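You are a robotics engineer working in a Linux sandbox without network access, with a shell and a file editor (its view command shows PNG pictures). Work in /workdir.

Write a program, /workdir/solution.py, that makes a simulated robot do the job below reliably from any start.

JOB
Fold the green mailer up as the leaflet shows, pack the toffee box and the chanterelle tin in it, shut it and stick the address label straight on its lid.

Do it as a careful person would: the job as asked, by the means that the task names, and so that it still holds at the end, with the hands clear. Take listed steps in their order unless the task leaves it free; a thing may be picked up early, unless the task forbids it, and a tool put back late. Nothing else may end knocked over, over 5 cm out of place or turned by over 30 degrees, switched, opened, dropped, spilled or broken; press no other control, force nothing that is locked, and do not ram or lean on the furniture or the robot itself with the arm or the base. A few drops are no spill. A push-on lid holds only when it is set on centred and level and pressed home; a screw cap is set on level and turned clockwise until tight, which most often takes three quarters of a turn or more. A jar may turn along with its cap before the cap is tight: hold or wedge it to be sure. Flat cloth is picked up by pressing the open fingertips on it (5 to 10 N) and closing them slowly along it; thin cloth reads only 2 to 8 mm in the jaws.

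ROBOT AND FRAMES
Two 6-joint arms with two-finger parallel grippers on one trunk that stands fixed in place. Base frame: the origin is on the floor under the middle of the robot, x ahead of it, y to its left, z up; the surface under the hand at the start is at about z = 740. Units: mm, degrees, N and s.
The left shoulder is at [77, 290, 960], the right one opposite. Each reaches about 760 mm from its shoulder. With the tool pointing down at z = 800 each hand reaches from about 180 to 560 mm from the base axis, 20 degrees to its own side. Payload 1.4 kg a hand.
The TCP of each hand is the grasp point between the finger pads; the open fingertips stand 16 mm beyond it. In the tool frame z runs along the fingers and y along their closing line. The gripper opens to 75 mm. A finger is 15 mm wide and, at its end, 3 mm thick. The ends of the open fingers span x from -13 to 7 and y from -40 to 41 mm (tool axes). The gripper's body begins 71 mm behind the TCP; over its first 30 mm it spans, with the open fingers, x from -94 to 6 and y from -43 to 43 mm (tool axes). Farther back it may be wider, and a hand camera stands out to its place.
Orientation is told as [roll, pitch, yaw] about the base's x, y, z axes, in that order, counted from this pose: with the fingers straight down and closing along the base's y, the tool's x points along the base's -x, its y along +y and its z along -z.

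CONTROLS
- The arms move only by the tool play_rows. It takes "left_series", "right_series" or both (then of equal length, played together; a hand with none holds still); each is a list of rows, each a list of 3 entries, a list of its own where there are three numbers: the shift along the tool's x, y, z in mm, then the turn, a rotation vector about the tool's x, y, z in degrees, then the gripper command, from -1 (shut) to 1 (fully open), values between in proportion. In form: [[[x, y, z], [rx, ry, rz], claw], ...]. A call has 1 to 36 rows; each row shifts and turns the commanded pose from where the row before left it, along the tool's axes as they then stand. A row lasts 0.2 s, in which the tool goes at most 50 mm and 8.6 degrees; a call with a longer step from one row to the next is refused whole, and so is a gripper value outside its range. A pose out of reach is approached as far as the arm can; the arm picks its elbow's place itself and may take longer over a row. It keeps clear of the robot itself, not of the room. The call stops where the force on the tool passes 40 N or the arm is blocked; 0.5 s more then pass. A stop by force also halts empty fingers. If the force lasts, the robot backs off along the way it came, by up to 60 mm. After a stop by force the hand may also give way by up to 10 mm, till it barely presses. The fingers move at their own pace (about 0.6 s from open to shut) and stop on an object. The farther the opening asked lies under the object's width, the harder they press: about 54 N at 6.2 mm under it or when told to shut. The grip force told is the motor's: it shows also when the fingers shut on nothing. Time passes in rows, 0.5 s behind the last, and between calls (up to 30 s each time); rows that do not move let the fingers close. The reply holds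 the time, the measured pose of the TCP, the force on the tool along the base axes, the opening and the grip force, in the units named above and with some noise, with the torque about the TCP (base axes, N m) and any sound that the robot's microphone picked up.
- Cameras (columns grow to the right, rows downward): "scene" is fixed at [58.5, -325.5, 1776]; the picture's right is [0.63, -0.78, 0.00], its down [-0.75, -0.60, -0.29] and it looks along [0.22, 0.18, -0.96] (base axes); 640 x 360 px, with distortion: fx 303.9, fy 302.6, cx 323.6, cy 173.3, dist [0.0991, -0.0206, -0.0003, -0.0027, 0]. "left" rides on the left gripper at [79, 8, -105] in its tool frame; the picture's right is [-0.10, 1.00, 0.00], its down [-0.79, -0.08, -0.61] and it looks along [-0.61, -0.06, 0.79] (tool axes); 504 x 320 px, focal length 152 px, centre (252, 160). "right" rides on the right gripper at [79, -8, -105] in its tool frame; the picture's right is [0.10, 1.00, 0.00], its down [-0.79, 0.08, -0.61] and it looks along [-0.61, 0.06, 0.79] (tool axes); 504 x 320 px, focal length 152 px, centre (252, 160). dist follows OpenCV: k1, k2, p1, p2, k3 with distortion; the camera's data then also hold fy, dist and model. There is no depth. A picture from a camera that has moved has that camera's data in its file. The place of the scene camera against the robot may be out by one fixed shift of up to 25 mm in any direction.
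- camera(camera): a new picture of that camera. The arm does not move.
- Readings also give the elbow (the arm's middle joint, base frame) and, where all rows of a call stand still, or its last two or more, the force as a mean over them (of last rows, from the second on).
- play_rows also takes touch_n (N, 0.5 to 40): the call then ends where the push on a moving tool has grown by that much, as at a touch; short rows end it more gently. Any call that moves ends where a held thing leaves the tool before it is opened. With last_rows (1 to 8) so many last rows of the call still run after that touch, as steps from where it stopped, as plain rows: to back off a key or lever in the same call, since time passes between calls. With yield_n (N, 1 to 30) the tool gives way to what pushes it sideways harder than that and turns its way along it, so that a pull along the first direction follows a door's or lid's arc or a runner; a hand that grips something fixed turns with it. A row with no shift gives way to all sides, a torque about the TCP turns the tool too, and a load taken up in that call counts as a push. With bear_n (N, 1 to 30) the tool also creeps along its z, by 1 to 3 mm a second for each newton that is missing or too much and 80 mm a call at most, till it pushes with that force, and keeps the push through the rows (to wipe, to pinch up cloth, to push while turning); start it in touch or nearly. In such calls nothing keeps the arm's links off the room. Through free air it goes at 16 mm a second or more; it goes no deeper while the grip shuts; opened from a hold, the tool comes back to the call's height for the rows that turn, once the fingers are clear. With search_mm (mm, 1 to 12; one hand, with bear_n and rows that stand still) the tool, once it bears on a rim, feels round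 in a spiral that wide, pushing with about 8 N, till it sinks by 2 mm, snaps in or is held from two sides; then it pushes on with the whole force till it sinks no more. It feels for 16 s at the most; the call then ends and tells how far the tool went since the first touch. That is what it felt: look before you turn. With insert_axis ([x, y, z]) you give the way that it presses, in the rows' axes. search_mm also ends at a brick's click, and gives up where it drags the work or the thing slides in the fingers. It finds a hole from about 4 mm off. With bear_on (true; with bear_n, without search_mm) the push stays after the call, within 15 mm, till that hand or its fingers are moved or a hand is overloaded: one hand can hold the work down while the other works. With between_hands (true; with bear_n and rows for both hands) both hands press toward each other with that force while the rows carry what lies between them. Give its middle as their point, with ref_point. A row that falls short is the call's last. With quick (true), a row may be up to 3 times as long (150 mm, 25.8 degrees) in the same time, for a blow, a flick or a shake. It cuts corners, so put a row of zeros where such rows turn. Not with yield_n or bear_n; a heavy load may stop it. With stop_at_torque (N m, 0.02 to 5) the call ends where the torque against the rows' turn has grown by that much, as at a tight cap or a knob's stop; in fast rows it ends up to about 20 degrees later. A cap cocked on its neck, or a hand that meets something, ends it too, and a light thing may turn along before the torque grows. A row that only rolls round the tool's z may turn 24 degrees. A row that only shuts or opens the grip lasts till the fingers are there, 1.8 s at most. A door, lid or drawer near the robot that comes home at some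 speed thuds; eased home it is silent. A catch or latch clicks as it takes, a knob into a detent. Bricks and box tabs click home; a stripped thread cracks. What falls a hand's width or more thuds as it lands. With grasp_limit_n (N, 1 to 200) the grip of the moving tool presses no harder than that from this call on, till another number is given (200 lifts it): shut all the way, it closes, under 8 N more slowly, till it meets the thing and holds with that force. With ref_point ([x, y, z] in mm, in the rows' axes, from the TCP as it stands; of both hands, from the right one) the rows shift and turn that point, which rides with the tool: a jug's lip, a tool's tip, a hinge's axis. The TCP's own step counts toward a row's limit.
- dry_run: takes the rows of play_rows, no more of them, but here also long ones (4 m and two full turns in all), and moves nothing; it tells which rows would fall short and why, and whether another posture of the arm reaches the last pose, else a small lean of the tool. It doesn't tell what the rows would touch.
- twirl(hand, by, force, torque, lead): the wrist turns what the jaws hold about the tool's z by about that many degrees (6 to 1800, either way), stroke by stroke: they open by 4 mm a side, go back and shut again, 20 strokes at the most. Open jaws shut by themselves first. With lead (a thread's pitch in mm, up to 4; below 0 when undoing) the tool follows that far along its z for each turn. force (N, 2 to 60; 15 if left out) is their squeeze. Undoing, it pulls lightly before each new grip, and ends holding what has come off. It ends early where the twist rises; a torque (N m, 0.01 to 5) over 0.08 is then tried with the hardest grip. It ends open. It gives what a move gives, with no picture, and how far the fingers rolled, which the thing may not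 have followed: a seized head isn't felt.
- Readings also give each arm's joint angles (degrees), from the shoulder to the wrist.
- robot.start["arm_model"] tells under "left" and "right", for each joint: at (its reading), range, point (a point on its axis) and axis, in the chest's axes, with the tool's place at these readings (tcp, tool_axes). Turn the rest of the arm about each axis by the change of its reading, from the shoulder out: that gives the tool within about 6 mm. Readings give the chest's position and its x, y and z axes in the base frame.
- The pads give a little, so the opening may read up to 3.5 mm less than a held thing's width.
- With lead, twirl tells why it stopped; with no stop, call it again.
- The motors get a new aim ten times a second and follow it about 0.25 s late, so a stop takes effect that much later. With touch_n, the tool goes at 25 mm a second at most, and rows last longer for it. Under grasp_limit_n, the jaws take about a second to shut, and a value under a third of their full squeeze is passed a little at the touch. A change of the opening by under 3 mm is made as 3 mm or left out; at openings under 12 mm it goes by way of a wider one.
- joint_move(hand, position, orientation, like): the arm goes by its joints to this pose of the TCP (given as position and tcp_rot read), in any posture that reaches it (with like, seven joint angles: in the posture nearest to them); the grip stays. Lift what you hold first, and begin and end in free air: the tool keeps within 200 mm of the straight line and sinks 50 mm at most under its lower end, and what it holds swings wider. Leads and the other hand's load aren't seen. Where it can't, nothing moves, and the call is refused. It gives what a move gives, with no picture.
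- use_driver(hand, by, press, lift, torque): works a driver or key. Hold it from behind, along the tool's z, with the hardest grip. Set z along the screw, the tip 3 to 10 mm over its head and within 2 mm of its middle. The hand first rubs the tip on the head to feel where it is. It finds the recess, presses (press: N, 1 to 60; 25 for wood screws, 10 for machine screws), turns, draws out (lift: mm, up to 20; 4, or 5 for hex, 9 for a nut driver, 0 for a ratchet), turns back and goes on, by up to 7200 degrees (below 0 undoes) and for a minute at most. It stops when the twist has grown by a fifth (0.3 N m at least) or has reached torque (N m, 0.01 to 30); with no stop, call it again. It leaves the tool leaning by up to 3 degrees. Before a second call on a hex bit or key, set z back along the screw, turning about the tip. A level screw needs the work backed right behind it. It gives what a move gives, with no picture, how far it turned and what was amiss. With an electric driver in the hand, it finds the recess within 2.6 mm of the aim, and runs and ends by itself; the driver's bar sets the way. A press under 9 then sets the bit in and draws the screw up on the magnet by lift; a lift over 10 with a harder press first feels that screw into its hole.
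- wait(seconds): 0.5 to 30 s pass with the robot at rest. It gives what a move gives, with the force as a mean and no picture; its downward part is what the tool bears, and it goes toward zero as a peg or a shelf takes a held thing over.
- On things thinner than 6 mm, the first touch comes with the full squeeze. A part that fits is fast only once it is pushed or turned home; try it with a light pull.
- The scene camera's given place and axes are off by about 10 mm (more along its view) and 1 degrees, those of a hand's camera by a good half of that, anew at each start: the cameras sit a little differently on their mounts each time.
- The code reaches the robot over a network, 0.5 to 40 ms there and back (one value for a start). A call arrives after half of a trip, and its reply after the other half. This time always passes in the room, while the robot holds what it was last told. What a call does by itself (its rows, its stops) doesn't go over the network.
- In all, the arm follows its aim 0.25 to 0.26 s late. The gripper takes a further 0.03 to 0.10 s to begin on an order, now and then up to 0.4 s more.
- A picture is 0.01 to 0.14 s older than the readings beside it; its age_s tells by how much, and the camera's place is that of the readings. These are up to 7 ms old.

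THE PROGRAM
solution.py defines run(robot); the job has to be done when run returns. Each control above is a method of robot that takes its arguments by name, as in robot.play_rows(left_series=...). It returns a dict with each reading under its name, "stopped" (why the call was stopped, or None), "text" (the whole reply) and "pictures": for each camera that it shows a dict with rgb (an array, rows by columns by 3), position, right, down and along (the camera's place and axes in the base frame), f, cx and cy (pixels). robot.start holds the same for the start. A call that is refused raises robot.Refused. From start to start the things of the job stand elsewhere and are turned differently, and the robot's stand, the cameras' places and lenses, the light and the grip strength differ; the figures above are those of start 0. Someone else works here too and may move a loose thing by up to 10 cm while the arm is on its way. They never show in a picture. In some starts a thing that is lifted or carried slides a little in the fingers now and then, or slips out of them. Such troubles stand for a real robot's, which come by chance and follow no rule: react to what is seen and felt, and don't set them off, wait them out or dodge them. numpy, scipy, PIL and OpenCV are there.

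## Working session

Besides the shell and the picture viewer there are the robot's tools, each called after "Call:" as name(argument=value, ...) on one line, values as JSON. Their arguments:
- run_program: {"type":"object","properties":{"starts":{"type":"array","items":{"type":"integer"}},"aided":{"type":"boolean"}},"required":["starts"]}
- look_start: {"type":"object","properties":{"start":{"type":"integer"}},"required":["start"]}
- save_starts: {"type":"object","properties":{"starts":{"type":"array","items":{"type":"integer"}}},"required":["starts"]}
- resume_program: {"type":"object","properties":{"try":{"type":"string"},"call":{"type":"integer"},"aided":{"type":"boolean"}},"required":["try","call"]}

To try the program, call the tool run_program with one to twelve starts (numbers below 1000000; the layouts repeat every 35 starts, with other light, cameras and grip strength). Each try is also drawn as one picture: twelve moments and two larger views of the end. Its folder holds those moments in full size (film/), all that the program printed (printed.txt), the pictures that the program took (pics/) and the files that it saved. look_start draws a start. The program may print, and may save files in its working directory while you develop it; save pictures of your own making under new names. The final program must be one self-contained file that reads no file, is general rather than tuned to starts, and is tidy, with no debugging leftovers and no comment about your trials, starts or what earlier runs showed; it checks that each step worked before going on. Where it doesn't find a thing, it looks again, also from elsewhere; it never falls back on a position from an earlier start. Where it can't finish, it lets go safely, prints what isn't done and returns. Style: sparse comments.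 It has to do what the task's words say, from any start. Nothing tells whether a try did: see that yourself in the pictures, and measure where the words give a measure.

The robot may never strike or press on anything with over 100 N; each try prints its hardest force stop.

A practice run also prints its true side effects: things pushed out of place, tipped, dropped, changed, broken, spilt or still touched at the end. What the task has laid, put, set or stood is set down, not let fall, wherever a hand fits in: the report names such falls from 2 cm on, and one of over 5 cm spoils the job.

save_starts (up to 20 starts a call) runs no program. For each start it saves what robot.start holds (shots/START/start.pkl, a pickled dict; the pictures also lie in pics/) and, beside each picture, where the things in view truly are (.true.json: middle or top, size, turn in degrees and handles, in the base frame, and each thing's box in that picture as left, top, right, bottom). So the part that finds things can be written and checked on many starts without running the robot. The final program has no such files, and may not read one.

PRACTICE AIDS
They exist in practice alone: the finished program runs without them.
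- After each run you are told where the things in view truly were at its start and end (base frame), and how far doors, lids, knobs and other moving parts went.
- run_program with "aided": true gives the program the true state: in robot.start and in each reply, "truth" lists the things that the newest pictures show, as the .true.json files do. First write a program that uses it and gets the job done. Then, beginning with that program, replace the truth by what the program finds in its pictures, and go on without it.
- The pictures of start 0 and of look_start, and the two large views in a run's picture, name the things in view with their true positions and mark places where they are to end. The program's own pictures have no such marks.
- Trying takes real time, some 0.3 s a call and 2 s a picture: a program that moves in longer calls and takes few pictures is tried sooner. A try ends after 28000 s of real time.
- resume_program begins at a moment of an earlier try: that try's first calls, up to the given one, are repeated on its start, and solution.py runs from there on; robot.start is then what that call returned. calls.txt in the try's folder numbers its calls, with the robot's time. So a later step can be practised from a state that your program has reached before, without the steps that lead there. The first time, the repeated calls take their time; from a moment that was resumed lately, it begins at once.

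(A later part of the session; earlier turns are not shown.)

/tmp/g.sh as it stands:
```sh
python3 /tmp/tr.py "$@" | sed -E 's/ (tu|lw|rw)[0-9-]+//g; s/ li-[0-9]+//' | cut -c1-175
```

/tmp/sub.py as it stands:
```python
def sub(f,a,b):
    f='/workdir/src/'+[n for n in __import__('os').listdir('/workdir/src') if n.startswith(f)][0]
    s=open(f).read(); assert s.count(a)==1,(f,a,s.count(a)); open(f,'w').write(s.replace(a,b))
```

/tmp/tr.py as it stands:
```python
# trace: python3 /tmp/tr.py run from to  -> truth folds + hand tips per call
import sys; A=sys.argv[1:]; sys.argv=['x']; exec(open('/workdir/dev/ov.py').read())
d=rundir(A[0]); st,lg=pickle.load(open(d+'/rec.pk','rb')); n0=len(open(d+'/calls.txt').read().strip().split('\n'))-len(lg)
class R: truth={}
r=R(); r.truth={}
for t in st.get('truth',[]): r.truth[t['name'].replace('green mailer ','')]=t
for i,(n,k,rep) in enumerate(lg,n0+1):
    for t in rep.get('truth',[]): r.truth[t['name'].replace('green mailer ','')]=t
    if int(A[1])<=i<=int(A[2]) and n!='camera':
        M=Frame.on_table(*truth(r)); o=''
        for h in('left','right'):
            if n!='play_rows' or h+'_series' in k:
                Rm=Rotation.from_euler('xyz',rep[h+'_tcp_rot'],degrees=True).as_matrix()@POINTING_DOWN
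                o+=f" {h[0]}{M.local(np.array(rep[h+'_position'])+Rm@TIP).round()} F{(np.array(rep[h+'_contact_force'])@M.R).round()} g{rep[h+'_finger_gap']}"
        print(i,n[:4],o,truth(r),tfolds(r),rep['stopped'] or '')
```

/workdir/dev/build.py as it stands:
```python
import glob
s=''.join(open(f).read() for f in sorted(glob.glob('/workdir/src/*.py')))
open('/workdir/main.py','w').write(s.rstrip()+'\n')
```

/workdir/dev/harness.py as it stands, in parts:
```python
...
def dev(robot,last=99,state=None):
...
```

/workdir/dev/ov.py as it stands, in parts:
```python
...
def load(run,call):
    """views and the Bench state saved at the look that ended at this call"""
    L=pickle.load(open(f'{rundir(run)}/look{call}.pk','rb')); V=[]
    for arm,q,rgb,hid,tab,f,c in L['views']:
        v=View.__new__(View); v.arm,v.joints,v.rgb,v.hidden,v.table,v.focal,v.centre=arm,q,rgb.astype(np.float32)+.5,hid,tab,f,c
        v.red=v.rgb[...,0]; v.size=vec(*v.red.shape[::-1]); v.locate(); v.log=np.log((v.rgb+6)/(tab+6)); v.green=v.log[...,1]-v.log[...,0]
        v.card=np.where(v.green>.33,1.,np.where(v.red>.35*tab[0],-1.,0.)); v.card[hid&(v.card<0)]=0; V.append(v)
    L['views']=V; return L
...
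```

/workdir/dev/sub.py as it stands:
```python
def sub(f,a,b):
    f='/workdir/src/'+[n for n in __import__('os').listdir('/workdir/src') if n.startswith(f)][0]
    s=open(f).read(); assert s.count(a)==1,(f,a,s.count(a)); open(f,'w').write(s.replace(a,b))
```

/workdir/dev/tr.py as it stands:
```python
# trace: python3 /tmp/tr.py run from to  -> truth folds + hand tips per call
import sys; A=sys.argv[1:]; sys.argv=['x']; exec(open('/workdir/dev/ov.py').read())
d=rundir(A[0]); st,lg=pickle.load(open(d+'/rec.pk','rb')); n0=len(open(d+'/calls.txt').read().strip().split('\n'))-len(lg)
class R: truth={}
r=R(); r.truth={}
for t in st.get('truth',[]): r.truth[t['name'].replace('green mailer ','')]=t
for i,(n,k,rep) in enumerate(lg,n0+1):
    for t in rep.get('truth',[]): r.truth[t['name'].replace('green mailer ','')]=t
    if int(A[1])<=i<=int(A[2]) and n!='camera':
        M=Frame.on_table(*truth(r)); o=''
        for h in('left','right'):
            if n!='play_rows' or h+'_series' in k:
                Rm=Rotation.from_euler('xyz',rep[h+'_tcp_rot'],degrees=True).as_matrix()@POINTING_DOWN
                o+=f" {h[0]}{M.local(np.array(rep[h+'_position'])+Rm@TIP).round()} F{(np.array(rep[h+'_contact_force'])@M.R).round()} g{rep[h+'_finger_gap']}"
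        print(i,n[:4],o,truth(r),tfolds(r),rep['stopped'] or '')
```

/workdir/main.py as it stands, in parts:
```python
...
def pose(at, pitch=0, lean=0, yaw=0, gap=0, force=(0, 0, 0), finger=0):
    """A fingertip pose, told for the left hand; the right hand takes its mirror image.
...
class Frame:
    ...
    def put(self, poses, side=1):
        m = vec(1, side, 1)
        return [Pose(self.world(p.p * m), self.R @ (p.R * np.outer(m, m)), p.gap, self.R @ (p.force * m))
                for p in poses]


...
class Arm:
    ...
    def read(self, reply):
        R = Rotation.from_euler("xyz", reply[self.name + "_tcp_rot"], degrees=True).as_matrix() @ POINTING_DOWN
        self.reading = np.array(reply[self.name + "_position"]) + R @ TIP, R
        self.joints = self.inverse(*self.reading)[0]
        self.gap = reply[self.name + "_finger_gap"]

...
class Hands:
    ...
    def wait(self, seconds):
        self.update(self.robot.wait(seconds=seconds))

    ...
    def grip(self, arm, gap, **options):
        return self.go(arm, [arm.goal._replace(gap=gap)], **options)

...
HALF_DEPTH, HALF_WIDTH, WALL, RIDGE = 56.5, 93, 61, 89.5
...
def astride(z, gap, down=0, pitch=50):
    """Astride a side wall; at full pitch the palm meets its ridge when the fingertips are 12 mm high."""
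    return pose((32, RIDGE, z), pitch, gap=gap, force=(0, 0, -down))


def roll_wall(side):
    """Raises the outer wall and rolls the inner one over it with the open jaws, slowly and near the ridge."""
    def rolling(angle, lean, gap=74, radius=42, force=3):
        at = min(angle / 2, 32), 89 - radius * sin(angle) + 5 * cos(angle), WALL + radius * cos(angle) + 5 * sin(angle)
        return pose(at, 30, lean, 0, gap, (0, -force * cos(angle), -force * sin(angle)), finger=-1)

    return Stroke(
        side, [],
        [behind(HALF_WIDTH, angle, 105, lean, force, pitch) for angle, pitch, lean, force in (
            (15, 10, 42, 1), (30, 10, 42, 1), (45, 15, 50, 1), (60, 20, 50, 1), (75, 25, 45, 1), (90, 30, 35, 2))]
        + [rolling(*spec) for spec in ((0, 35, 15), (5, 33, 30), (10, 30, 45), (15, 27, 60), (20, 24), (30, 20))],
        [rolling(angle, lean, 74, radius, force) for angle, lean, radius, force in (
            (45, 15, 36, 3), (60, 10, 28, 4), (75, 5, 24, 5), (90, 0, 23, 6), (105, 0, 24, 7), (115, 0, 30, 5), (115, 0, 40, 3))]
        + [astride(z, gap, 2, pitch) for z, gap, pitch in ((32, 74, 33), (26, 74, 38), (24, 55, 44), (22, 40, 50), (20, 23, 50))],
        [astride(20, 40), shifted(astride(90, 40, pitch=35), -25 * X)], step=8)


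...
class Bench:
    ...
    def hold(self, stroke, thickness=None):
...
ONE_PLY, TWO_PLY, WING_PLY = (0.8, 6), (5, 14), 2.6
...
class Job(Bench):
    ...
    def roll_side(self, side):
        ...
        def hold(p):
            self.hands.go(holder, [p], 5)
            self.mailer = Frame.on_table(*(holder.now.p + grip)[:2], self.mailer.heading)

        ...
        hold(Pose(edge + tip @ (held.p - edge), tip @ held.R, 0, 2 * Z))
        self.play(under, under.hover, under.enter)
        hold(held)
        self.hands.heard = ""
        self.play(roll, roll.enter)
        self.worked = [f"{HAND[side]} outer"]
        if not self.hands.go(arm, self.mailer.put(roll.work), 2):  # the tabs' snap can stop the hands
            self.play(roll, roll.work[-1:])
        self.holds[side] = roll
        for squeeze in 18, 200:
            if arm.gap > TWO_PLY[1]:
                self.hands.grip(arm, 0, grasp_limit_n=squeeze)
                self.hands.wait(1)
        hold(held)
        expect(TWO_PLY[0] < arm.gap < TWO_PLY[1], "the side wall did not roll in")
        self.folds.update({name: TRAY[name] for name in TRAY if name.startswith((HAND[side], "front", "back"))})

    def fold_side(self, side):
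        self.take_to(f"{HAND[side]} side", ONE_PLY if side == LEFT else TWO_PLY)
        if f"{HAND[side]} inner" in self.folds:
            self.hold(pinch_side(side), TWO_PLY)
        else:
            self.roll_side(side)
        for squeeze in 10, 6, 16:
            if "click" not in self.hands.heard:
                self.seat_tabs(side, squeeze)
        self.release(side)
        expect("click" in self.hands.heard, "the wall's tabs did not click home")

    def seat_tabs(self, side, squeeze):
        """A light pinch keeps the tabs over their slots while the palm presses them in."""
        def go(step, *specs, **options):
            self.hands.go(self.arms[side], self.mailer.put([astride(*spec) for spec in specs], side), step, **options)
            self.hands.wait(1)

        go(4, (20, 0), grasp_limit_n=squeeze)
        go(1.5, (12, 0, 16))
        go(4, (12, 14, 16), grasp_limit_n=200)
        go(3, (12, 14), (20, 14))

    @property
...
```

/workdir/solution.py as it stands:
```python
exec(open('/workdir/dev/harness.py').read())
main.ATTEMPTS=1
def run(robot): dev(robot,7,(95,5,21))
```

```bash
cd /workdir; sh /tmp/g.sh 097_start21 186 256 | grep -v " wait "; grep -n -i "click\|Setback" runs/097_start21/log.txt; grep " off " runs/097_start21/log.txt
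```

```text
187 play  r[-65. -41.  50.] F[ 1.  2. -1.] g2.2 [398. 118. -10.] fr89 ba88 lfe80 lbe73 rfe79 rbe78 ro5 
188 play  l[ -8. 212.   4.] F[ 4.  5. -1.] g0.0 [398. 114. -11.] fr90 ba88 lfe80 lbe73 lo1 rfe79 rbe78 ro5 
189 play  r[-68. -37.  41.] F[-1. -7. 12.] g2.2 [397. 111. -11.] fr90 ba87 lfe80 lbe73 lo7 lr4 li4 rfe79 rbe78 
190 play  l[  4. 103. 102.] F[2. 4. 0.] g73.9 [397. 112. -11.] fr90 ba87 lfe90 lbe90 lo90 lr20 li13 rfe79 rbe78 
191 play  l[18. 87. 61.] F[1. 1. 2.] g73.9 [397. 112. -11.] fr90 ba80 lfe89 lbe89 lo87 lr70 li53 rfe79 rbe78 
192 play  l[21. 78. 39.] F[-2. -2.  3.] g21.8 [396. 114. -10.] fr90 ba80 lfe90 lbe89 lo89 lr65 li99 rfe79 rbe78 
193 play  l[22. 82. 38.] F[-2. -2.  6.] g9.3 [396. 114. -10.] fr90 ba81 lfe90 lbe90 lo90 lr65 li114 rfe79 rbe78 
195 play  r[-67. -38.  42.] F[-1. -2. 10.] g2.2 [396. 114. -10.] fr90 ba82 lfe90 lbe90 lo90 lr64 li116 rfe79 rbe78 
196 play  l[22. 83. 38.] F[-0. -1.  0.] g9.0 [397. 114. -10.] fr90 ba82 lfe90 lbe90 lo90 lr64 li116 rfe79 rbe78 
198 play  l[20. 82. 32.] F[-5. -2. 18.] g9.0 [396. 114. -10.] fr90 ba82 lfe90 lbe90 lo90 lr66 li114 rfe79 rbe78 
199 play  l[18. 81. 28.] F[-3. -0. 19.] g9.1 [397. 114. -10.] fr90 ba82 lfe90 lbe90 lo90 lr69 li111 rfe79 rbe78 
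201 play  l[16. 81. 26.] F[-1. -1. 21.] g14.1 [397. 114. -10.] fr90 ba83 lfe90 lbe90 lo90 lr70 li108 rfe79 rbe78 
203 play  l[24. 81. 39.] F[-2. -0. -1.] g14.2 [397. 114. -10.] fr90 ba83 lfe90 lbe90 lo90 lr66 li108 rfe79 rbe78 
205 play  l[24. 83. 39.] F[ 0. -2. -1.] g8.6 [397. 114. -10.] fr90 ba83 lfe90 lbe90 lo90 lr66 li114 rfe79 rbe78 
207 play  l[21. 82. 34.] F[-9.  0. 22.] g8.6 [396. 114. -10.] fr90 ba83 lfe90 lbe90 lo90 lr66 li114 rfe79 rbe78 
208 play  l[18. 82. 29.] F[-11.   1.  28.] g8.6 [397. 114. -10.] fr90 ba83 lfe90 lbe90 lo90 lr67 li113 rfe79 rbe78 
210 play  l[15. 82. 26.] F[-3. -0. 27.] g13.8 [397. 114. -10.] fr90 ba82 lfe90 lbe90 lo90 lr70 li108 rfe79 rbe78 
212 play  l[24. 81. 40.] F[ 1.  0. -6.] g13.8 [397. 114. -10.] fr90 ba83 lfe90 lbe90 lo90 lr65 li110 rfe79 rbe78 
214 play  l[24. 83. 39.] F[-1.  0.  0.] g9.0 [397. 114. -10.] fr90 ba83 lfe90 lbe90 lo90 lr66 li114 rfe79 rbe78 
216 play  l[20. 80. 34.] F[-4.  1. 18.] g9.0 [397. 115. -10.] fr90 ba83 lfe90 lbe90 lo90 lr68 li112 rfe79 rbe78 
217 play  l[20. 81. 30.] F[-6. -1. 21.] g9.1 [397. 115. -10.] fr90 ba83 lfe90 lbe90 lo90 lr72 li109 rfe79 rbe78 
219 play  l[16. 80. 25.] F[ 3. -1. 16.] g14.1 [397. 115. -10.] fr90 ba83 lfe90 lbe90 lo90 lr79 li100 rfe79 rbe78 
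221 play  l[27. 80. 42.] F[ 2. -0. -4.] g14.1 [396. 115. -10.] fr90 ba88 lfe90 lbe90 lo90 lr82 li97 rfe79 rbe78 
223 play  l[  3.  81. 108.] F[-2. -0. -2.] g40.0 [396. 115. -10.] fr90 ba88 lfe90 lbe90 lo90 lr82 li97 rfe79 rbe78 
224 play  r[-67. -84. 120.] F[ 2.  3. -1.] g36.3 [396. 115. -10.] fr90 ba88 lfe90 lbe90 lo90 lr82 li97 rfe79 rbe78 
225 play  l[-12.  81. 107.] F[ 2. -0. -1.] g45.0 [396. 115. -10.] fr90 ba88 lfe90 lbe90 lo90 lr82 li97 rfe79 rbe78 
228 play  l[-3. 80. 45.] F[0. 0. 8.] g8.8 [397. 110.  -9.] fr90 ba88 lfe90 lbe90 lo90 lr82 li98 rfe79 rbe78 
229 play  r[ -25. -317.  177.] F[ 1. -0. -2.] g75.0 [397. 110.  -9.] fr90 ba88 lfe90 lbe90 lo90 lr82 li98 rfe79 rbe78 
230 play  l[-9. 77. 44.] F[-3.  2.  5.] g8.8 [409.  66.  10.] fr90 ba88 lfe90 lbe90 lo90 lr82 li98 rfe79 rbe78 
231 play  r[  -4. -244.   51.] F[-1. -0.  2.] g0.0 [409.  66.  10.] fr90 ba88 lfe90 lbe90 lo90 lr82 li98 rfe79 rbe78 
233 play  l[-6. 79. 47.] F[-0. -1. -1.] g8.8 [409.  68.  10.] fr90 ba88 lfe90 lbe90 lo90 lr82 li99 rfe79 rbe78 
234 play  r[  -4. -214.    7.] F[ 3. -4. -1.] g0.0 [411.  75.  11.] fr90 ba88 lfe90 lbe90 lo90 lr81 li99 rfe79 rbe78 ro1 
235 play  l[-10.  75.  43.] F[1. 8. 8.] g9.3 [409.  76.  11.] fr90 ba88 lfe90 lbe90 lo90 lr84 li96 rfe79 rbe78 ro3 rr2 ri2 
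236 play  r[  9. -93. 104.] F[-4. -3.  1.] g74.6 [409.  71.  11.] fr90 ba88 lfe90 lbe90 lo90 lr83 li98 rfe89 rbe89 ro89 rr31 ri8 
237 play  r[ 18. -89.  57.] F[-2. -2.  3.] g74.6 [409.  71.  11.] fr90 ba88 lfe90 lbe90 lo90 lr83 li98 rfe89 rbe89 ro85 rr76 ri54 
238 play  r[ 23. -73.  32.] F[-4. -1.  8.] g23.8 [409.  68.  10.] fr90 ba87 lfe90 lbe90 lo90 lr82 li98 rfe90 rbe90 ro89 rr94 ri68 
239 play  r[ 23. -73.  33.] F[-0.  0.  3.] g22.7 [409.  68.  10.] fr90 ba87 lfe90 lbe90 lo90 lr82 li98 rfe90 rbe90 ro90 rr90 ri72 
241 play  r[ 22. -78.  33.] F[-8. -4.  7.] g8.6 [410.  69.  11.] fr90 ba87 lfe90 lbe90 lo90 lr82 li98 rfe90 rbe90 ro90 rr71 ri109 
243 play  l[-9. 76. 43.] F[-1.  3.  7.] g9.0 [410.  69.  11.] fr90 ba87 lfe90 lbe90 lo90 lr82 li98 rfe90 rbe90 ro90 rr71 ri109 
244 play  r[ 24. -80.  35.] F[-0.  3. -0.] g9.1 [410.  69.  11.] fr90 ba87 lfe90 lbe90 lo90 lr82 li98 rfe90 rbe90 ro90 rr72 ri108 
246 play  r[ 20. -80.  27.] F[-6.  0. 17.] g9.1 [411.  69.  11.] fr90 ba88 lfe90 lbe90 lo90 lr82 li98 rfe90 rbe90 ro90 rr81 ri100 
247 play  r[ 19. -80.  23.] F[-2.  1. 17.] g9.3 [411.  69.  11.] fr90 ba88 lfe90 lbe90 lo90 lr82 li98 rfe90 rbe90 ro90 rr82 ri98 
249 play  r[ 15. -80.  19.] F[ 3.  2. 15.] g14.1 [411.  68.  11.] fr90 ba88 lfe90 lbe90 lo90 lr82 li99 rfe90 rbe90 ro90 rr87 ri92 
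251 play  r[ 23. -81.  33.] F[-0.  1. -2.] g14.2 [411.  68.  11.] fr90 ba88 lfe90 lbe90 lo90 lr82 li99 rfe90 rbe90 ro90 rr88 ri92 
253 play  r[  0. -83. 101.] F[ 0. -0. -1.] g40.3 [411.  68.  11.] fr90 ba88 lfe90 lbe90 lo90 lr82 li99 rfe90 rbe90 ro90 rr88 ri92 
17:  > 220 ['heard: click, click']
31:  > 246 ['heard: click, click']
 [182] l  off [-2.6 -0.1  2.8] F [ 0. -0. -2.] felt [-0.  1. 11.] gap 1.8
 [187] r  off [4.1 0.5 2.5] F [0. 0. 2.] felt [ 1.  2. -1.] gap 2.2
 [189] r  off [-0.3 -5.1 -1.5] F [ 0.  0. -8.] felt [-2. -6. 12.] gap 2.2
 [190] l  off [-8.6 -4.3  1.4] F [-0. -3. -1.] felt [3. 3. 0.] gap 73.9
 [192] l  off [-6.9 -3.9  0.6] F [ 0.  0. -2.] felt [-3. -2.  3.] gap 21.8
 [193] l  off [-5.9  0.7 -0.4] F [ 0.  0. -2.] felt [-2. -1.  6.] gap 9.3
 [195] r  off [ 0.1 -4.3 -1.2] F [ 0.  0. -8.] felt [-1. -2. 10.] gap 2.2
 [199] l  off [-9.  -0.4 -2. ] F [  0.   0. -16.] felt [-3.  0. 19.] gap 9.1
 [201] l  off [-11.7  -0.4  -3.8] F [  0.   0. -16.] felt [-1. -1. 21.] gap 14.1
 [208] l  off [-8.8  0.3 -0.9] F [  0.   0. -16.] felt [-11.   3.  28.] gap 8.6
 [210] l  off [-11.8   0.4  -3.8] F [  0.   0. -16.] felt [-3.  0. 27.] gap 13.8
 [217] l  off [-7.2  0.3 -0.1] F [  0.   0. -16.] felt [-6.  0. 21.] gap 9.1
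 [219] l  off [-12.    0.4  -4.3] F [  0.   0. -16.] felt [ 2. -2. 16.] gap 14.1
 [228] l  off [-3.2 -3.3  2.3] F [ 0.  0. -6.] felt [0. 0. 8.] gap 8.8
 [230] l  off [-2.4 -4.6  2.5] F [ 0.  0. -6.] felt [-4.  2.  5.] gap 8.8
 [233] l  off [-0.5 -3.2  4.4] F [0. 0. 2.] felt [-0. -1. -1.] gap 8.8
 [235] l  off [-4.8  3.1  2.1] F [ 0.  0. -6.] felt [-1.  8.  8.] gap 9.3
 [236] r  off [-2.5  4.4  2.2] F [-0.  3. -1.] felt [-4. -3.  1.] gap 74.6
 [238] r  off [-2.2  0.4 -1.3] F [ 0.  0. -2.] felt [-4. -2.  8.] gap 23.8
 [239] r  off [-2.1  0.5 -0.8] F [ 0.  0. -2.] felt [-0.  0.  3.] gap 22.7
 [241] r  off [ 0.5 -3.1 -0.3] F [ 0.  0. -2.] felt [-7. -5.  7.] gap 8.6
 [243] l  off [-3.1 -3.   2.1] F [ 0.  0. -6.] felt [-1.  2.  7.] gap 9.0
 [247] r  off [-3.6  0.3 -3.1] F [  0.   0. -16.] felt [-2.  1. 17.] gap 9.3
 [249] r  off [-6.9 -1.5 -6.3] F [  0.   0. -16.] felt [ 3.  2. 15.] gap 14.1
```

```bash
cd /workdir; cat > /tmp/tab2.py <<'E'
import sys,pickle,glob,numpy as np
A=sys.argv[1:]; d=sorted(glob.glob('/workdir/runs/'+A[0]+'*'))[0]; st,lg=pickle.load(open(d+'/rec.pk','rb')); n0=len(open(d+'/calls.txt').read().strip().split('\n'))-len(lg)
tr={}; s=lambda a:np.sin(np.radians(a)); c=lambda a:np.cos(np.radians(a))
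for i,(n,k,rep) in enumerate(lg,n0+1):
    for t in rep.get('truth',[]): tr[t['name'].replace('green mailer ','')]=t
    for h in('left','right'):
        if h+' inner wall' not in tr or n=='camera': continue
        o,r,w=[tr[h+x]['now'] for x in(' outer wall',' wall top',' inner wall')]
        if o>80 and r+w>150 and rep[h+'_finger_gap']<25 and (h+'_series' in k or n=='wait') and int(A[1])<=i<=int(A[2]) and (len(A)<4 or A[3]==h[0]):
            u=93+61*c(o)+7*c(o+r)+62*c(o+r+w); z=61*s(o)+7*s(o+r)+62*s(o+r+w)
            print(i,h[0],n[:4],f"{o} {r} {w} u{u:.2f} z{z:.2f} top{93+61*c(o)+7*c(o+r):.2f} gap{rep[h+'_finger_gap']} sq{rep[h+'_grasp_force']} Fz{rep[h+'_contact_force'][2]} ba{tr['back wall']['now']}",'click' if 'click' in rep['text'] else '')
E
python3 /tmp/tab2.py 097 190 223 l; python3 /tmp/tab2.py 097 238 253 r;  python3 /tmp/tab2.py 096 190 226 l
```

```text
192 l play 89.0 65.3 98.9 u69.84 z4.67 top87.76 gap21.8 sq1.4 Fz3.2 ba80.2 
193 l play 90.1 65.0 114.0 u85.57 z1.95 top86.54 gap9.3 sq17.9 Fz6.5 ba80.8 
194 l wait 90.2 63.9 115.9 u86.49 z2.06 top86.49 gap8.8 sq15.4 Fz4.1 ba81.6 
196 l play 90.2 64.0 115.8 u86.48 z2.05 top86.48 gap9.0 sq12.1 Fz0.0 ba81.9 
197 l wait 90.2 64.0 115.8 u86.48 z2.05 top86.48 gap9.0 sq12.4 Fz-0.7 ba82.0 
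198 l play 90.2 65.8 114.1 u86.50 z1.85 top86.39 gap9.0 sq12.0 Fz18.3 ba82.1 
199 l play 90.0 69.1 110.9 u86.46 z1.50 top86.46 gap9.1 sq9.4 Fz19.4 ba82.3 
200 l wait 90.0 70.4 109.7 u86.51 z1.35 top86.41 gap9.1 sq8.8 Fz19.5 ba82.5 
201 l play 89.8 70.0 108.4 u84.70 z1.45 top86.64 gap14.1 sq0.0 Fz21.0 ba82.6 
202 l wait 89.8 70.0 108.4 u84.70 z1.45 top86.64 gap14.1 sq0.1 Fz21.2 ba82.6 
203 l play 89.6 65.6 108.0 u79.73 z2.37 top87.07 gap14.2 sq0.9 Fz-1.0 ba82.6 
204 l wait 89.6 65.4 108.0 u79.53 z2.42 top87.08 gap14.2 sq1.1 Fz-0.8 ba82.6 
205 l play 90.1 66.0 113.9 u86.49 z1.84 top86.49 gap8.6 sq30.5 Fz-1.0 ba82.6 
206 l wait 90.1 66.0 113.9 u86.49 z1.84 top86.49 gap8.6 sq29.7 Fz-2.0 ba82.6 
207 l play 90.2 66.2 113.7 u86.48 z1.80 top86.37 gap8.6 sq29.8 Fz22.2 ba82.6 
208 l play 90.2 66.7 113.2 u86.46 z1.75 top86.35 gap8.6 sq29.8 Fz27.8 ba82.6 
209 l wait 90.2 66.7 113.2 u86.46 z1.75 top86.35 gap8.6 sq30.1 Fz27.9 ba82.6 
210 l play 89.9 69.9 108.3 u84.48 z1.45 top86.54 gap13.8 sq0.5 Fz26.6 ba82.5 
211 l wait 89.8 70.0 108.2 u84.48 z1.45 top86.64 gap13.8 sq0.2 Fz26.0 ba82.6 
212 l play 89.7 64.8 109.5 u80.52 z2.35 top87.00 gap13.8 sq1.6 Fz-6.1 ba82.6 
213 l wait 89.7 64.6 109.4 u80.21 z2.41 top87.01 gap13.8 sq0.8 Fz-2.0 ba82.6 
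214 l play 90.1 66.3 113.6 u86.48 z1.80 top86.48 gap9.0 sq14.0 Fz0.4 ba82.6 
215 l wait 90.1 66.3 113.6 u86.48 z1.80 top86.48 gap9.0 sq14.2 Fz0.8 ba82.6 
216 l play 90.1 67.7 112.3 u86.52 z1.64 top86.41 gap9.0 sq14.6 Fz18.4 ba82.6 
217 l play 90.2 71.5 108.7 u86.57 z1.20 top86.14 gap9.1 sq15.3 Fz21.2 ba82.6 
218 l wait 90.2 72.4 107.8 u86.54 z1.09 top86.11 gap9.0 sq14.8 Fz19.8 ba82.7 
219 l play 89.6 79.0 100.2 u85.27 z0.40 top86.56 gap14.1 sq0.1 Fz16.2 ba82.9 
220 l wait 89.6 80.4 98.9 u85.34 z0.23 top86.53 gap13.9 sq0.1 Fz15.8 ba87.8 click
221 l play 89.6 82.2 97.1 u85.31 z0.01 top86.50 gap14.1 sq0.1 Fz-3.7 ba87.9 
222 l wait 89.6 82.2 97.1 u85.31 z0.01 top86.50 gap14.1 sq0.0 Fz-1.2 ba87.9 
238 r play 89.4 94.0 67.6 u66.47 z1.96 top86.65 gap23.8 sq5.4 Fz8.1 ba87.4 
239 r play 90.1 90.1 72.2 u67.15 z1.88 top85.89 gap22.7 sq14.3 Fz2.9 ba87.4 
240 r wait 90.2 89.0 73.5 u67.35 z1.90 top85.79 gap22.6 sq14.5 Fz4.2 ba87.4 
241 r play 90.2 71.1 109.0 u86.48 z1.24 top86.16 gap8.6 sq48.4 Fz7.1 ba87.4 
242 r wait 90.3 71.2 108.9 u86.48 z1.22 top86.04 gap8.6 sq48.1 Fz4.5 ba87.4 
244 r play 89.9 71.6 108.5 u86.47 z1.22 top86.47 gap9.1 sq12.1 Fz-0.3 ba87.4 
245 r wait 89.9 71.6 108.5 u86.47 z1.22 top86.47 gap9.1 sq12.1 Fz0.1 ba87.5 
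246 r play 89.8 80.8 99.5 u86.42 z0.14 top86.31 gap9.1 sq12.8 Fz17.3 ba87.5 click
247 r play 89.7 81.9 98.5 u86.50 z0.02 top86.39 gap9.3 sq8.7 Fz17.0 ba87.6 
248 r wait 89.7 81.9 98.5 u86.50 z0.02 top86.39 gap9.3 sq9.5 Fz16.8 ba87.7 
249 r play 89.5 87.2 92.2 u85.35 z-0.59 top86.54 gap14.1 sq0.0 Fz14.8 ba87.8 
250 r wait 89.5 87.6 91.8 u85.35 z-0.64 top86.54 gap14.1 sq0.1 Fz16.5 ba87.8 
251 r play 89.5 87.7 91.6 u85.24 z-0.65 top86.54 gap14.2 sq0.0 Fz-2.0 ba88.0 
252 r wait 89.5 87.7 91.6 u85.24 z-0.65 top86.54 gap14.2 sq0.1 Fz-1.9 ba88.0 
192 l play 89.2 64.5 103.3 u73.63 z3.68 top87.58 gap23.7 sq0.8 Fz-1.1 ba80.7 
193 l play 90.1 65.5 114.4 u86.52 z1.89 top86.52 gap8.6 sq32.0 Fz0.3 ba81.6 
194 l wait 90.1 65.5 114.4 u86.52 z1.89 top86.52 gap8.6 sq32.1 Fz-0.2 ba82.0 
196 l play 90.1 65.5 114.3 u86.41 z1.89 top86.52 gap8.6 sq32.4 Fz7.0 ba82.1 
197 l wait 90.1 65.5 114.3 u86.41 z1.89 top86.52 gap8.6 sq32.3 Fz6.3 ba82.1 
198 l play 90.1 66.4 113.5 u86.47 z1.79 top86.47 gap8.6 sq31.5 Fz27.4 ba82.2 
199 l play 90.1 67.4 112.6 u86.53 z1.68 top86.43 gap8.6 sq32.4 Fz30.4 ba82.3 
200 l wait 90.1 67.5 112.5 u86.53 z1.67 top86.42 gap8.6 sq31.9 Fz29.4 ba82.3 
201 l play 89.8 70.0 107.9 u84.16 z1.47 top86.64 gap13.4 sq0.2 Fz29.0 ba82.4 
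202 l wait 89.8 70.2 107.7 u84.15 z1.44 top86.64 gap13.6 sq0.0 Fz27.8 ba82.5 
203 l play 89.8 69.7 107.9 u83.84 z1.51 top86.66 gap13.8 sq0.8 Fz14.7 ba82.6 
204 l play 89.8 67.5 109.3 u83.08 z1.81 top86.76 gap13.8 sq0.4 Fz-3.2 ba82.6 
205 l wait 89.8 67.5 109.3 u83.08 z1.81 top86.76 gap13.8 sq0.3 Fz-3.3 ba82.6 
206 l play 90.0 68.0 112.0 u86.51 z1.62 top86.51 gap8.8 sq26.4 Fz0.3 ba82.6 
207 l wait 90.0 68.0 112.0 u86.51 z1.62 top86.51 gap8.8 sq26.2 Fz0.7 ba82.6 
208 l play 90.0 69.3 110.8 u86.56 z1.47 top86.45 gap8.6 sq25.1 Fz26.0 ba82.6 
209 l play 90.0 71.3 108.8 u86.48 z1.24 top86.37 gap8.8 sq25.5 Fz34.0 ba82.6 
210 l wait 89.9 72.8 107.4 u86.53 z1.08 top86.42 gap8.8 sq25.5 Fz31.4 ba82.7 
211 l play 89.7 70.3 107.7 u84.25 z1.44 top86.74 gap13.8 sq0.1 Fz26.8 ba82.6 
212 l wait 89.7 70.3 107.7 u84.25 z1.44 top86.74 gap13.8 sq0.1 Fz25.8 ba82.6 
213 l play 89.7 70.1 107.6 u83.94 z1.48 top86.75 gap13.8 sq0.1 Fz15.5 ba82.6 
214 l play 89.8 67.3 108.7 u82.22 z1.89 top86.76 gap13.9 sq0.9 Fz-3.4 ba82.6 
215 l wait 89.8 67.3 108.7 u82.22 z1.89 top86.76 gap13.9 sq0.7 Fz-3.2 ba82.6 
216 l play 90.0 68.2 111.8 u86.50 z1.60 top86.50 gap8.8 sq33.8 Fz-0.1 ba82.6 
217 l wait 90.0 68.2 111.8 u86.50 z1.60 top86.50 gap8.6 sq33.0 Fz-0.3 ba82.6 
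218 l play 90.0 68.9 111.2 u86.58 z1.52 top86.47 gap8.6 sq33.0 Fz25.3 ba82.6 
219 l play 90.0 69.6 110.5 u86.55 z1.44 top86.44 gap8.6 sq32.3 Fz30.4 ba82.6 
220 l wait 90.0 69.6 110.4 u86.44 z1.44 top86.44 gap8.6 sq31.9 Fz30.3 ba82.6 
221 l play 90.0 79.2 100.0 u85.26 z0.32 top86.12 gap13.4 sq0.1 Fz25.0 ba82.9 
222 l wait 89.8 84.7 95.7 u86.46 z-0.33 top86.25 gap13.4 sq0.0 Fz22.9 ba83.6 click
223 l play 89.6 88.2 92.2 u86.43 z-0.73 top86.43 gap13.4 sq0.0 Fz6.8 ba87.8 
224 l play 89.5 87.1 92.2 u85.25 z-0.57 top86.54 gap13.6 sq0.1 Fz-4.7 ba87.9 
225 l wait 89.5 87.1 92.2 u85.25 z-0.57 top86.54 gap13.6 sq0.0 Fz-1.6 ba87.9 
```

```bash
cd /workdir; cat > /tmp/e.py <<'E'
exec(open('/tmp/sub.py').read())
sub('c','''        + [astride(z, gap, 2, pitch) for z, gap, pitch in ((32, 74, 33), (26, 74, 38), (24, 55, 44), (22, 40, 50), (20, 23, 50))],
''','''        + [astride(32, 74, 2, 33), astride(26, 74, 2, 38), astride(24, 55, 2, 44), astride(22, 40, 2), astride(18, 23, 2),
           astride(18, 0)],
''')
sub('f','''        self.holds[side] = roll
        for squeeze in 18, 200:
            if arm.gap > TWO_PLY[1]:
                self.hands.grip(arm, 0, grasp_limit_n=squeeze)
                self.hands.wait(1)
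        hold(held)
''','''        self.holds[side] = roll
        self.hands.wait(1)
        hold(held)
''')
sub('f','''        for squeeze in 10, 6, 16:
            if "click" not in self.hands.heard:
                self.seat_tabs(side, squeeze)
''','''        for gap, push in (9.2, 16), (9.7, 18), (8.7, 20), (9.2, 22):
            if "click" not in self.hands.heard:
                self.seat_tabs(side, gap, push)
''')
sub('f','''    def seat_tabs(self, side, squeeze):
        """A light pinch keeps the tabs over their slots while the palm presses them in."""
        def go(step, *specs, **options):
            self.hands.go(self.arms[side], self.mailer.put([astride(*spec) for spec in specs], side), step, **options)
            self.hands.wait(1)

        go(4, (20, 0), grasp_limit_n=squeeze)
        go(1.5, (12, 0, 16))
        go(4, (12, 14, 16), grasp_limit_n=200)
        go(3, (12, 14), (20, 14))
''','''    def seat_tabs(self, side, gap, push):
        """The jaws, barely pinching, keep the tabs over their slots while the palm presses them in."""
        def go(step, *specs):
            self.hands.go(self.arms[side], self.mailer.put([astride(*spec) for spec in specs], side), step)
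            self.hands.wait(1)

        go(4, (20, 14))
        go(4, (20, gap))
        go(1.5, (12, gap, push))
        go(4, (12, 14, push))
        go(3, (12, 14), (20, 14))
''')
E
python3 /tmp/e.py; python3 dev/build.py; sed -i 's/dev(robot,7,/dev(robot,6,/' solution.py
```

```text
(no output)
```

Call:
resume_program(try="095_start21", call=179, aided=true)

```text
start 21: the program ran to its end; ended at 446 s after 27 calls; force stops 0; side effects: parcel front is still touched; picture: runs/098_start21/film.png
truly, at the start (base frame, mm): green mailer middle [396.0, 48.0, 741.0], turned 93.0 degrees; toffee box middle [487.0, 345.0, 749.0], turned 156.0 degrees; green mailer inside top [392.0, 48.0, 743.0], turned 93.0 degrees; chanterelle tin middle [318.0, 368.0, 749.0], turned 52.0 degrees; address label middle [234.0, -234.0, 815.0], turned -96.0 degrees; green mailer left back ear middle [316.0, -71.0, 741.0], turned to 0.0 degrees (shut 90.0, open 0.0); green mailer left lid wing middle [228.0, -66.0, 741.0], turned to 0.0 degrees (shut 90.0, open 0.0); green mailer back wall middle [308.0, 43.0, 741.0], turned to -0.0 degrees (shut 90.0, open 0.0); green mailer lid middle [223.0, 39.0, 741.0], turned to -0.0 degrees (shut 90.0, open 0.0); green mailer left outer wall middle [402.0, -76.0, 741.0], turned to -0.0 degrees (shut 90.0, open 0.0); green mailer left wall top middle [404.0, -110.0, 741.0], turned to 0.0 degrees (shut 90.0, open 0.0); label feeder middle [260.0, -237.0, 777.0], turned -96.0 degrees; green mailer tuck flap middle [142.0, 34.0, 741.0], turned to -0.0 degrees (shut 90.0, open 0.0); green mailer left inner wall middle [406.0, -143.0, 741.0], turned to 0.0 degrees (shut 90.0, open 0.0); green mailer right inner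 wall middle [385.0, 239.0, 741.0], turned to 0.0 degrees (shut 90.0, open 0.0); green mailer right wall top middle [387.0, 206.0, 741.0], turned to 0.0 degrees (shut 90.0, open 0.0)
truly, at the end (base frame, mm): green mailer middle [396.0, 114.0, 741.0], turned -100.0 degrees; toffee box middle [412.0, 499.0, 749.0], turned 156.0 degrees; green mailer inside top [400.0, 113.0, 743.0], turned -100.0 degrees; chanterelle tin middle [276.0, 454.0, 749.0], turned 53.0 degrees; address label middle [234.0, -234.0, 815.0], turned -96.0 degrees; green mailer left wall top middle [412.0, 202.0, 803.0], turned to 90.5 degrees (shut 90.0, open 0.0); green mailer right front ear middle [348.0, 26.0, 771.0], turned to 79.1 degrees (shut 90.0, open 0.0); green mailer front wall middle [341.0, 124.0, 772.0], turned to 90.2 degrees (shut 90.0, open 0.0); green mailer left inner wall middle [412.0, 199.0, 772.0], turned to 88.9 degrees (shut 90.0, open 0.0); green mailer left outer wall middle [413.0, 206.0, 772.0], turned to 89.5 degrees (shut 90.0, open 0.0); green mailer left front ear middle [381.0, 208.0, 771.0], turned to 89.5 degrees (shut 90.0, open 0.0); green mailer left back ear middle [444.0, 196.0, 772.0], turned to 89.5 degrees (shut 90.0, open 0.0); green mailer right outer wall middle [374.0, -8.0, 742.0], turned to 0.8 degrees (shut 90.0, open 0.0); green mailer right back ear middle [412.0, 14.0, 772.0], turned to 77.8 degrees (shut 90.0, open 0.0); green mailer left lid wing middle [508.0, 200.0, 845.0], turned to 0.2 degrees (shut 90.0, open 0.0); green mailer right wall top middle [368.0, -42.0, 742.0], turned to 0.3 degrees (shut 90.0, open 0.0)
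truly, parts that move: green mailer left back ear turns from 90 (shut) to 0 (open) degrees: 0 at the start, 0 to 90.3 on the way, 89.5 at the end; green mailer left lid wing turns from 90 (shut) to 0 (open) degrees: 0 at the start, 0 to 0.3 on the way, 0.2 at the end; green mailer back wall turns from 90 (shut) to 0 (open) degrees: -0 at the start, -0 to 92.4 on the way, 87.8 at the end; green mailer lid turns from 90 (shut) to 0 (open) degrees: -0 at the start, -37.5 to -0 on the way, -37.5 at the end; green mailer left outer wall turns from 90 (shut) to 0 (open) degrees: -0 at the start, -0 to 90.4 on the way, 89.5 at the end; green mailer left wall top turns from 90 (shut) to 0 (open) degrees: 0 at the start, 0 to 90.7 on the way, 90.5 at the end; green mailer tuck flap turns from 90 (shut) to 0 (open) degrees: -0 at the start, -0 to -0 on the way, -0 at the end; green mailer left inner wall turns from 90 (shut) to 0 (open) degrees: 0 at the start, 0 to 113.7 on the way, 88.9 at the end
6 ok 206
```

```bash
cd /workdir; python3 /tmp/tab2.py 098 190 260 l; grep -n -i "click\|Setback" runs/098_start21/log.txt; grep " off " runs/098_start21/log.txt | tail -8
```

```text
192 l play 90.0 67.1 112.7 u86.34 z1.72 top86.55 gap8.3 sq49.5 Fz4.8 ba81.0 
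193 l wait 90.1 66.9 113.0 u86.45 z1.74 top86.45 gap8.3 sq50.1 Fz3.4 ba81.8 
195 l play 89.6 64.1 109.1 u79.38 z2.59 top87.15 gap14.6 sq0.7 Fz-2.1 ba82.1 
196 l wait 89.6 64.1 109.1 u79.38 z2.59 top87.15 gap14.6 sq0.9 Fz-2.4 ba82.1 
197 l play 90.1 65.9 113.7 u86.17 z1.85 top86.50 gap9.4 sq1.7 Fz0.2 ba82.1 
198 l wait 90.1 65.9 113.7 u86.17 z1.85 top86.50 gap9.4 sq1.6 Fz-0.4 ba82.2 
199 l play 90.0 73.9 106.3 u86.49 z0.94 top86.27 gap9.4 sq1.7 Fz15.7 ba82.6 
200 l play 89.8 87.0 93.4 u86.44 z-0.61 top86.22 gap9.4 sq2.4 Fz25.6 ba83.7 click
201 l wait 89.7 90.7 89.7 u86.43 z-1.05 top86.32 gap9.4 sq2.5 Fz25.8 ba87.7 
202 l play 89.5 90.5 88.8 u85.23 z-0.99 top86.53 gap14.1 sq0.0 Fz27.3 ba87.7 
203 l wait 89.5 90.5 88.8 u85.23 z-0.99 top86.53 gap14.2 sq0.0 Fz26.8 ba87.7 
204 l play 89.5 90.5 88.9 u85.34 z-0.99 top86.53 gap14.6 sq0.1 Fz-1.9 ba87.8 
205 l wait 89.5 90.5 88.9 u85.34 z-0.99 top86.53 gap14.6 sq0.1 Fz-1.7 ba87.8 
9:  > 200 ['heard: click, click']
 [182] l  off [-2.  -0.7  3.1] F [ 0. -0. -2.] felt [ 0. -0.  8.] gap 1.9
 [187] r  off [4.1 0.5 2.7] F [0. 0. 2.] felt [ 1.  2. -1.] gap 2.2
 [189] r  off [-0.8 -5.7 -1.3] F [ 0.  0. -8.] felt [-3. -5. 11.] gap 2.2
 [190] l  off [-9.4 -4.2  1.6] F [-0. -3. -1.] felt [2. 1. 1.] gap 73.9
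 [194] r  off [-0.5 -4.7 -1.4] F [ 0.  0. -8.] felt [-1. -2. 11.] gap 2.2
 [200] l  off [-15.7   1.6  -6.7] F [  0.   0. -16.] felt [-6.  2. 26.] gap 9.4
 [202] l  off [-16.3   0.7  -7.6] F [  0.   0. -16.] felt [-4. -1. 27.] gap 14.1
```

```bash
cd /workdir; cat > /tmp/e.py <<'E'
exec(open('/tmp/sub.py').read())
sub('c','''    return pose((32, RIDGE, z), pitch''','''    return pose((34, RIDGE, z), pitch''')
sub('c','''astride(22, 40, 2), astride(18, 23, 2),
           astride(18, 0)],''','''astride(20, 40, 2, 45),
           astride(14, 23, 0, 45), astride(14, 0, 0, 45)],''')
sub('f','''(9.2, 16), (9.7, 18), (8.7, 20), (9.2, 22):''','''(9.2, 14), (9.7, 16), (8.7, 18), (9.2, 20):''')
sub('f','''        go(4, (20, 14))
        go(4, (20, gap))
        go(1.5, (12, gap, push))
        go(4, (12, 14, push))
        go(3, (12, 14), (20, 14))
''','''        go(4, (20, 14))
        go(4, (20, gap))
        go(1.5, (9, gap, push))
        go(3, (9, 14, push), (20, 14))
''')
sub('f','''        self.holds[side] = roll
        self.hands.wait(1)
        hold(held)
''','''        self.holds[side] = roll
        self.hands.wait(1)
        for height in 11, 22:
            if arm.gap > TWO_PLY[1]:
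                self.hands.go(arm, self.mailer.put([astride(height, 32, 0, 42), astride(height, 0, 0, 42)], side), 3)
                self.hands.wait(1)
        hold(held)
''')
E
python3 /tmp/e.py; python3 dev/build.py; cat > solution.py <<'E'
exec(open('/workdir/dev/harness.py').read())
main.ATTEMPTS=3
def run(robot): dev(robot,99)
E
rm -f /tmp/mock/plan*.pk; time python3 /tmp/dry.py 5 2>&1 | tail -8; cp -r src /tmp/src_099; nproc; cat /tmp/sum.py
```

```text
   slide cha [404. 250.] [375. 390.]
5 near 307: 1@5/2s 2@26/5s 3@50/0s 4@62/0s 5@75/0s 6@85/0s 7@100/0s 8@112/0s 9@122/0s 10@167/0s 11@185/0s 12@196/0s 13@204/0s [(398, -35, 90), (398, -35, 90), (398, -35, 90), (422, 10, 5)] [40, 40, 40, 40, 40, 40, 40, 40, 40] (25, 90) legs [15, 18] rows 2029
2
import sys,glob,re
A=sys.argv[1:]
D=sorted(glob.glob('/workdir/runs/*'))[-int(A[0]):] if len(A[0])<3 else [d for a in A for d in glob.glob(f'/workdir/runs/{a}*')]
for d in D:
    try: L=open(d+'/log.txt').read().split('\n')
    except: print(d,'no log'); continue
    ok=[l for l in L if l.startswith('##')]
    print('=====',d[14:],' '.join(l.split()[1]+l.split()[3] for l in ok),sum(int(l.split()[4][:-1]) for l in ok),'s')
    for l in L:
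        if l.startswith('!!') or 'FAILED' in l or (l.startswith('  >') and 'heard: click' not in l): print('  ',l[:170])
    if ok: print('  ',ok[-1][:230])
real	0m25.171s
user	0m23.493s
sys	0m1.667s
```

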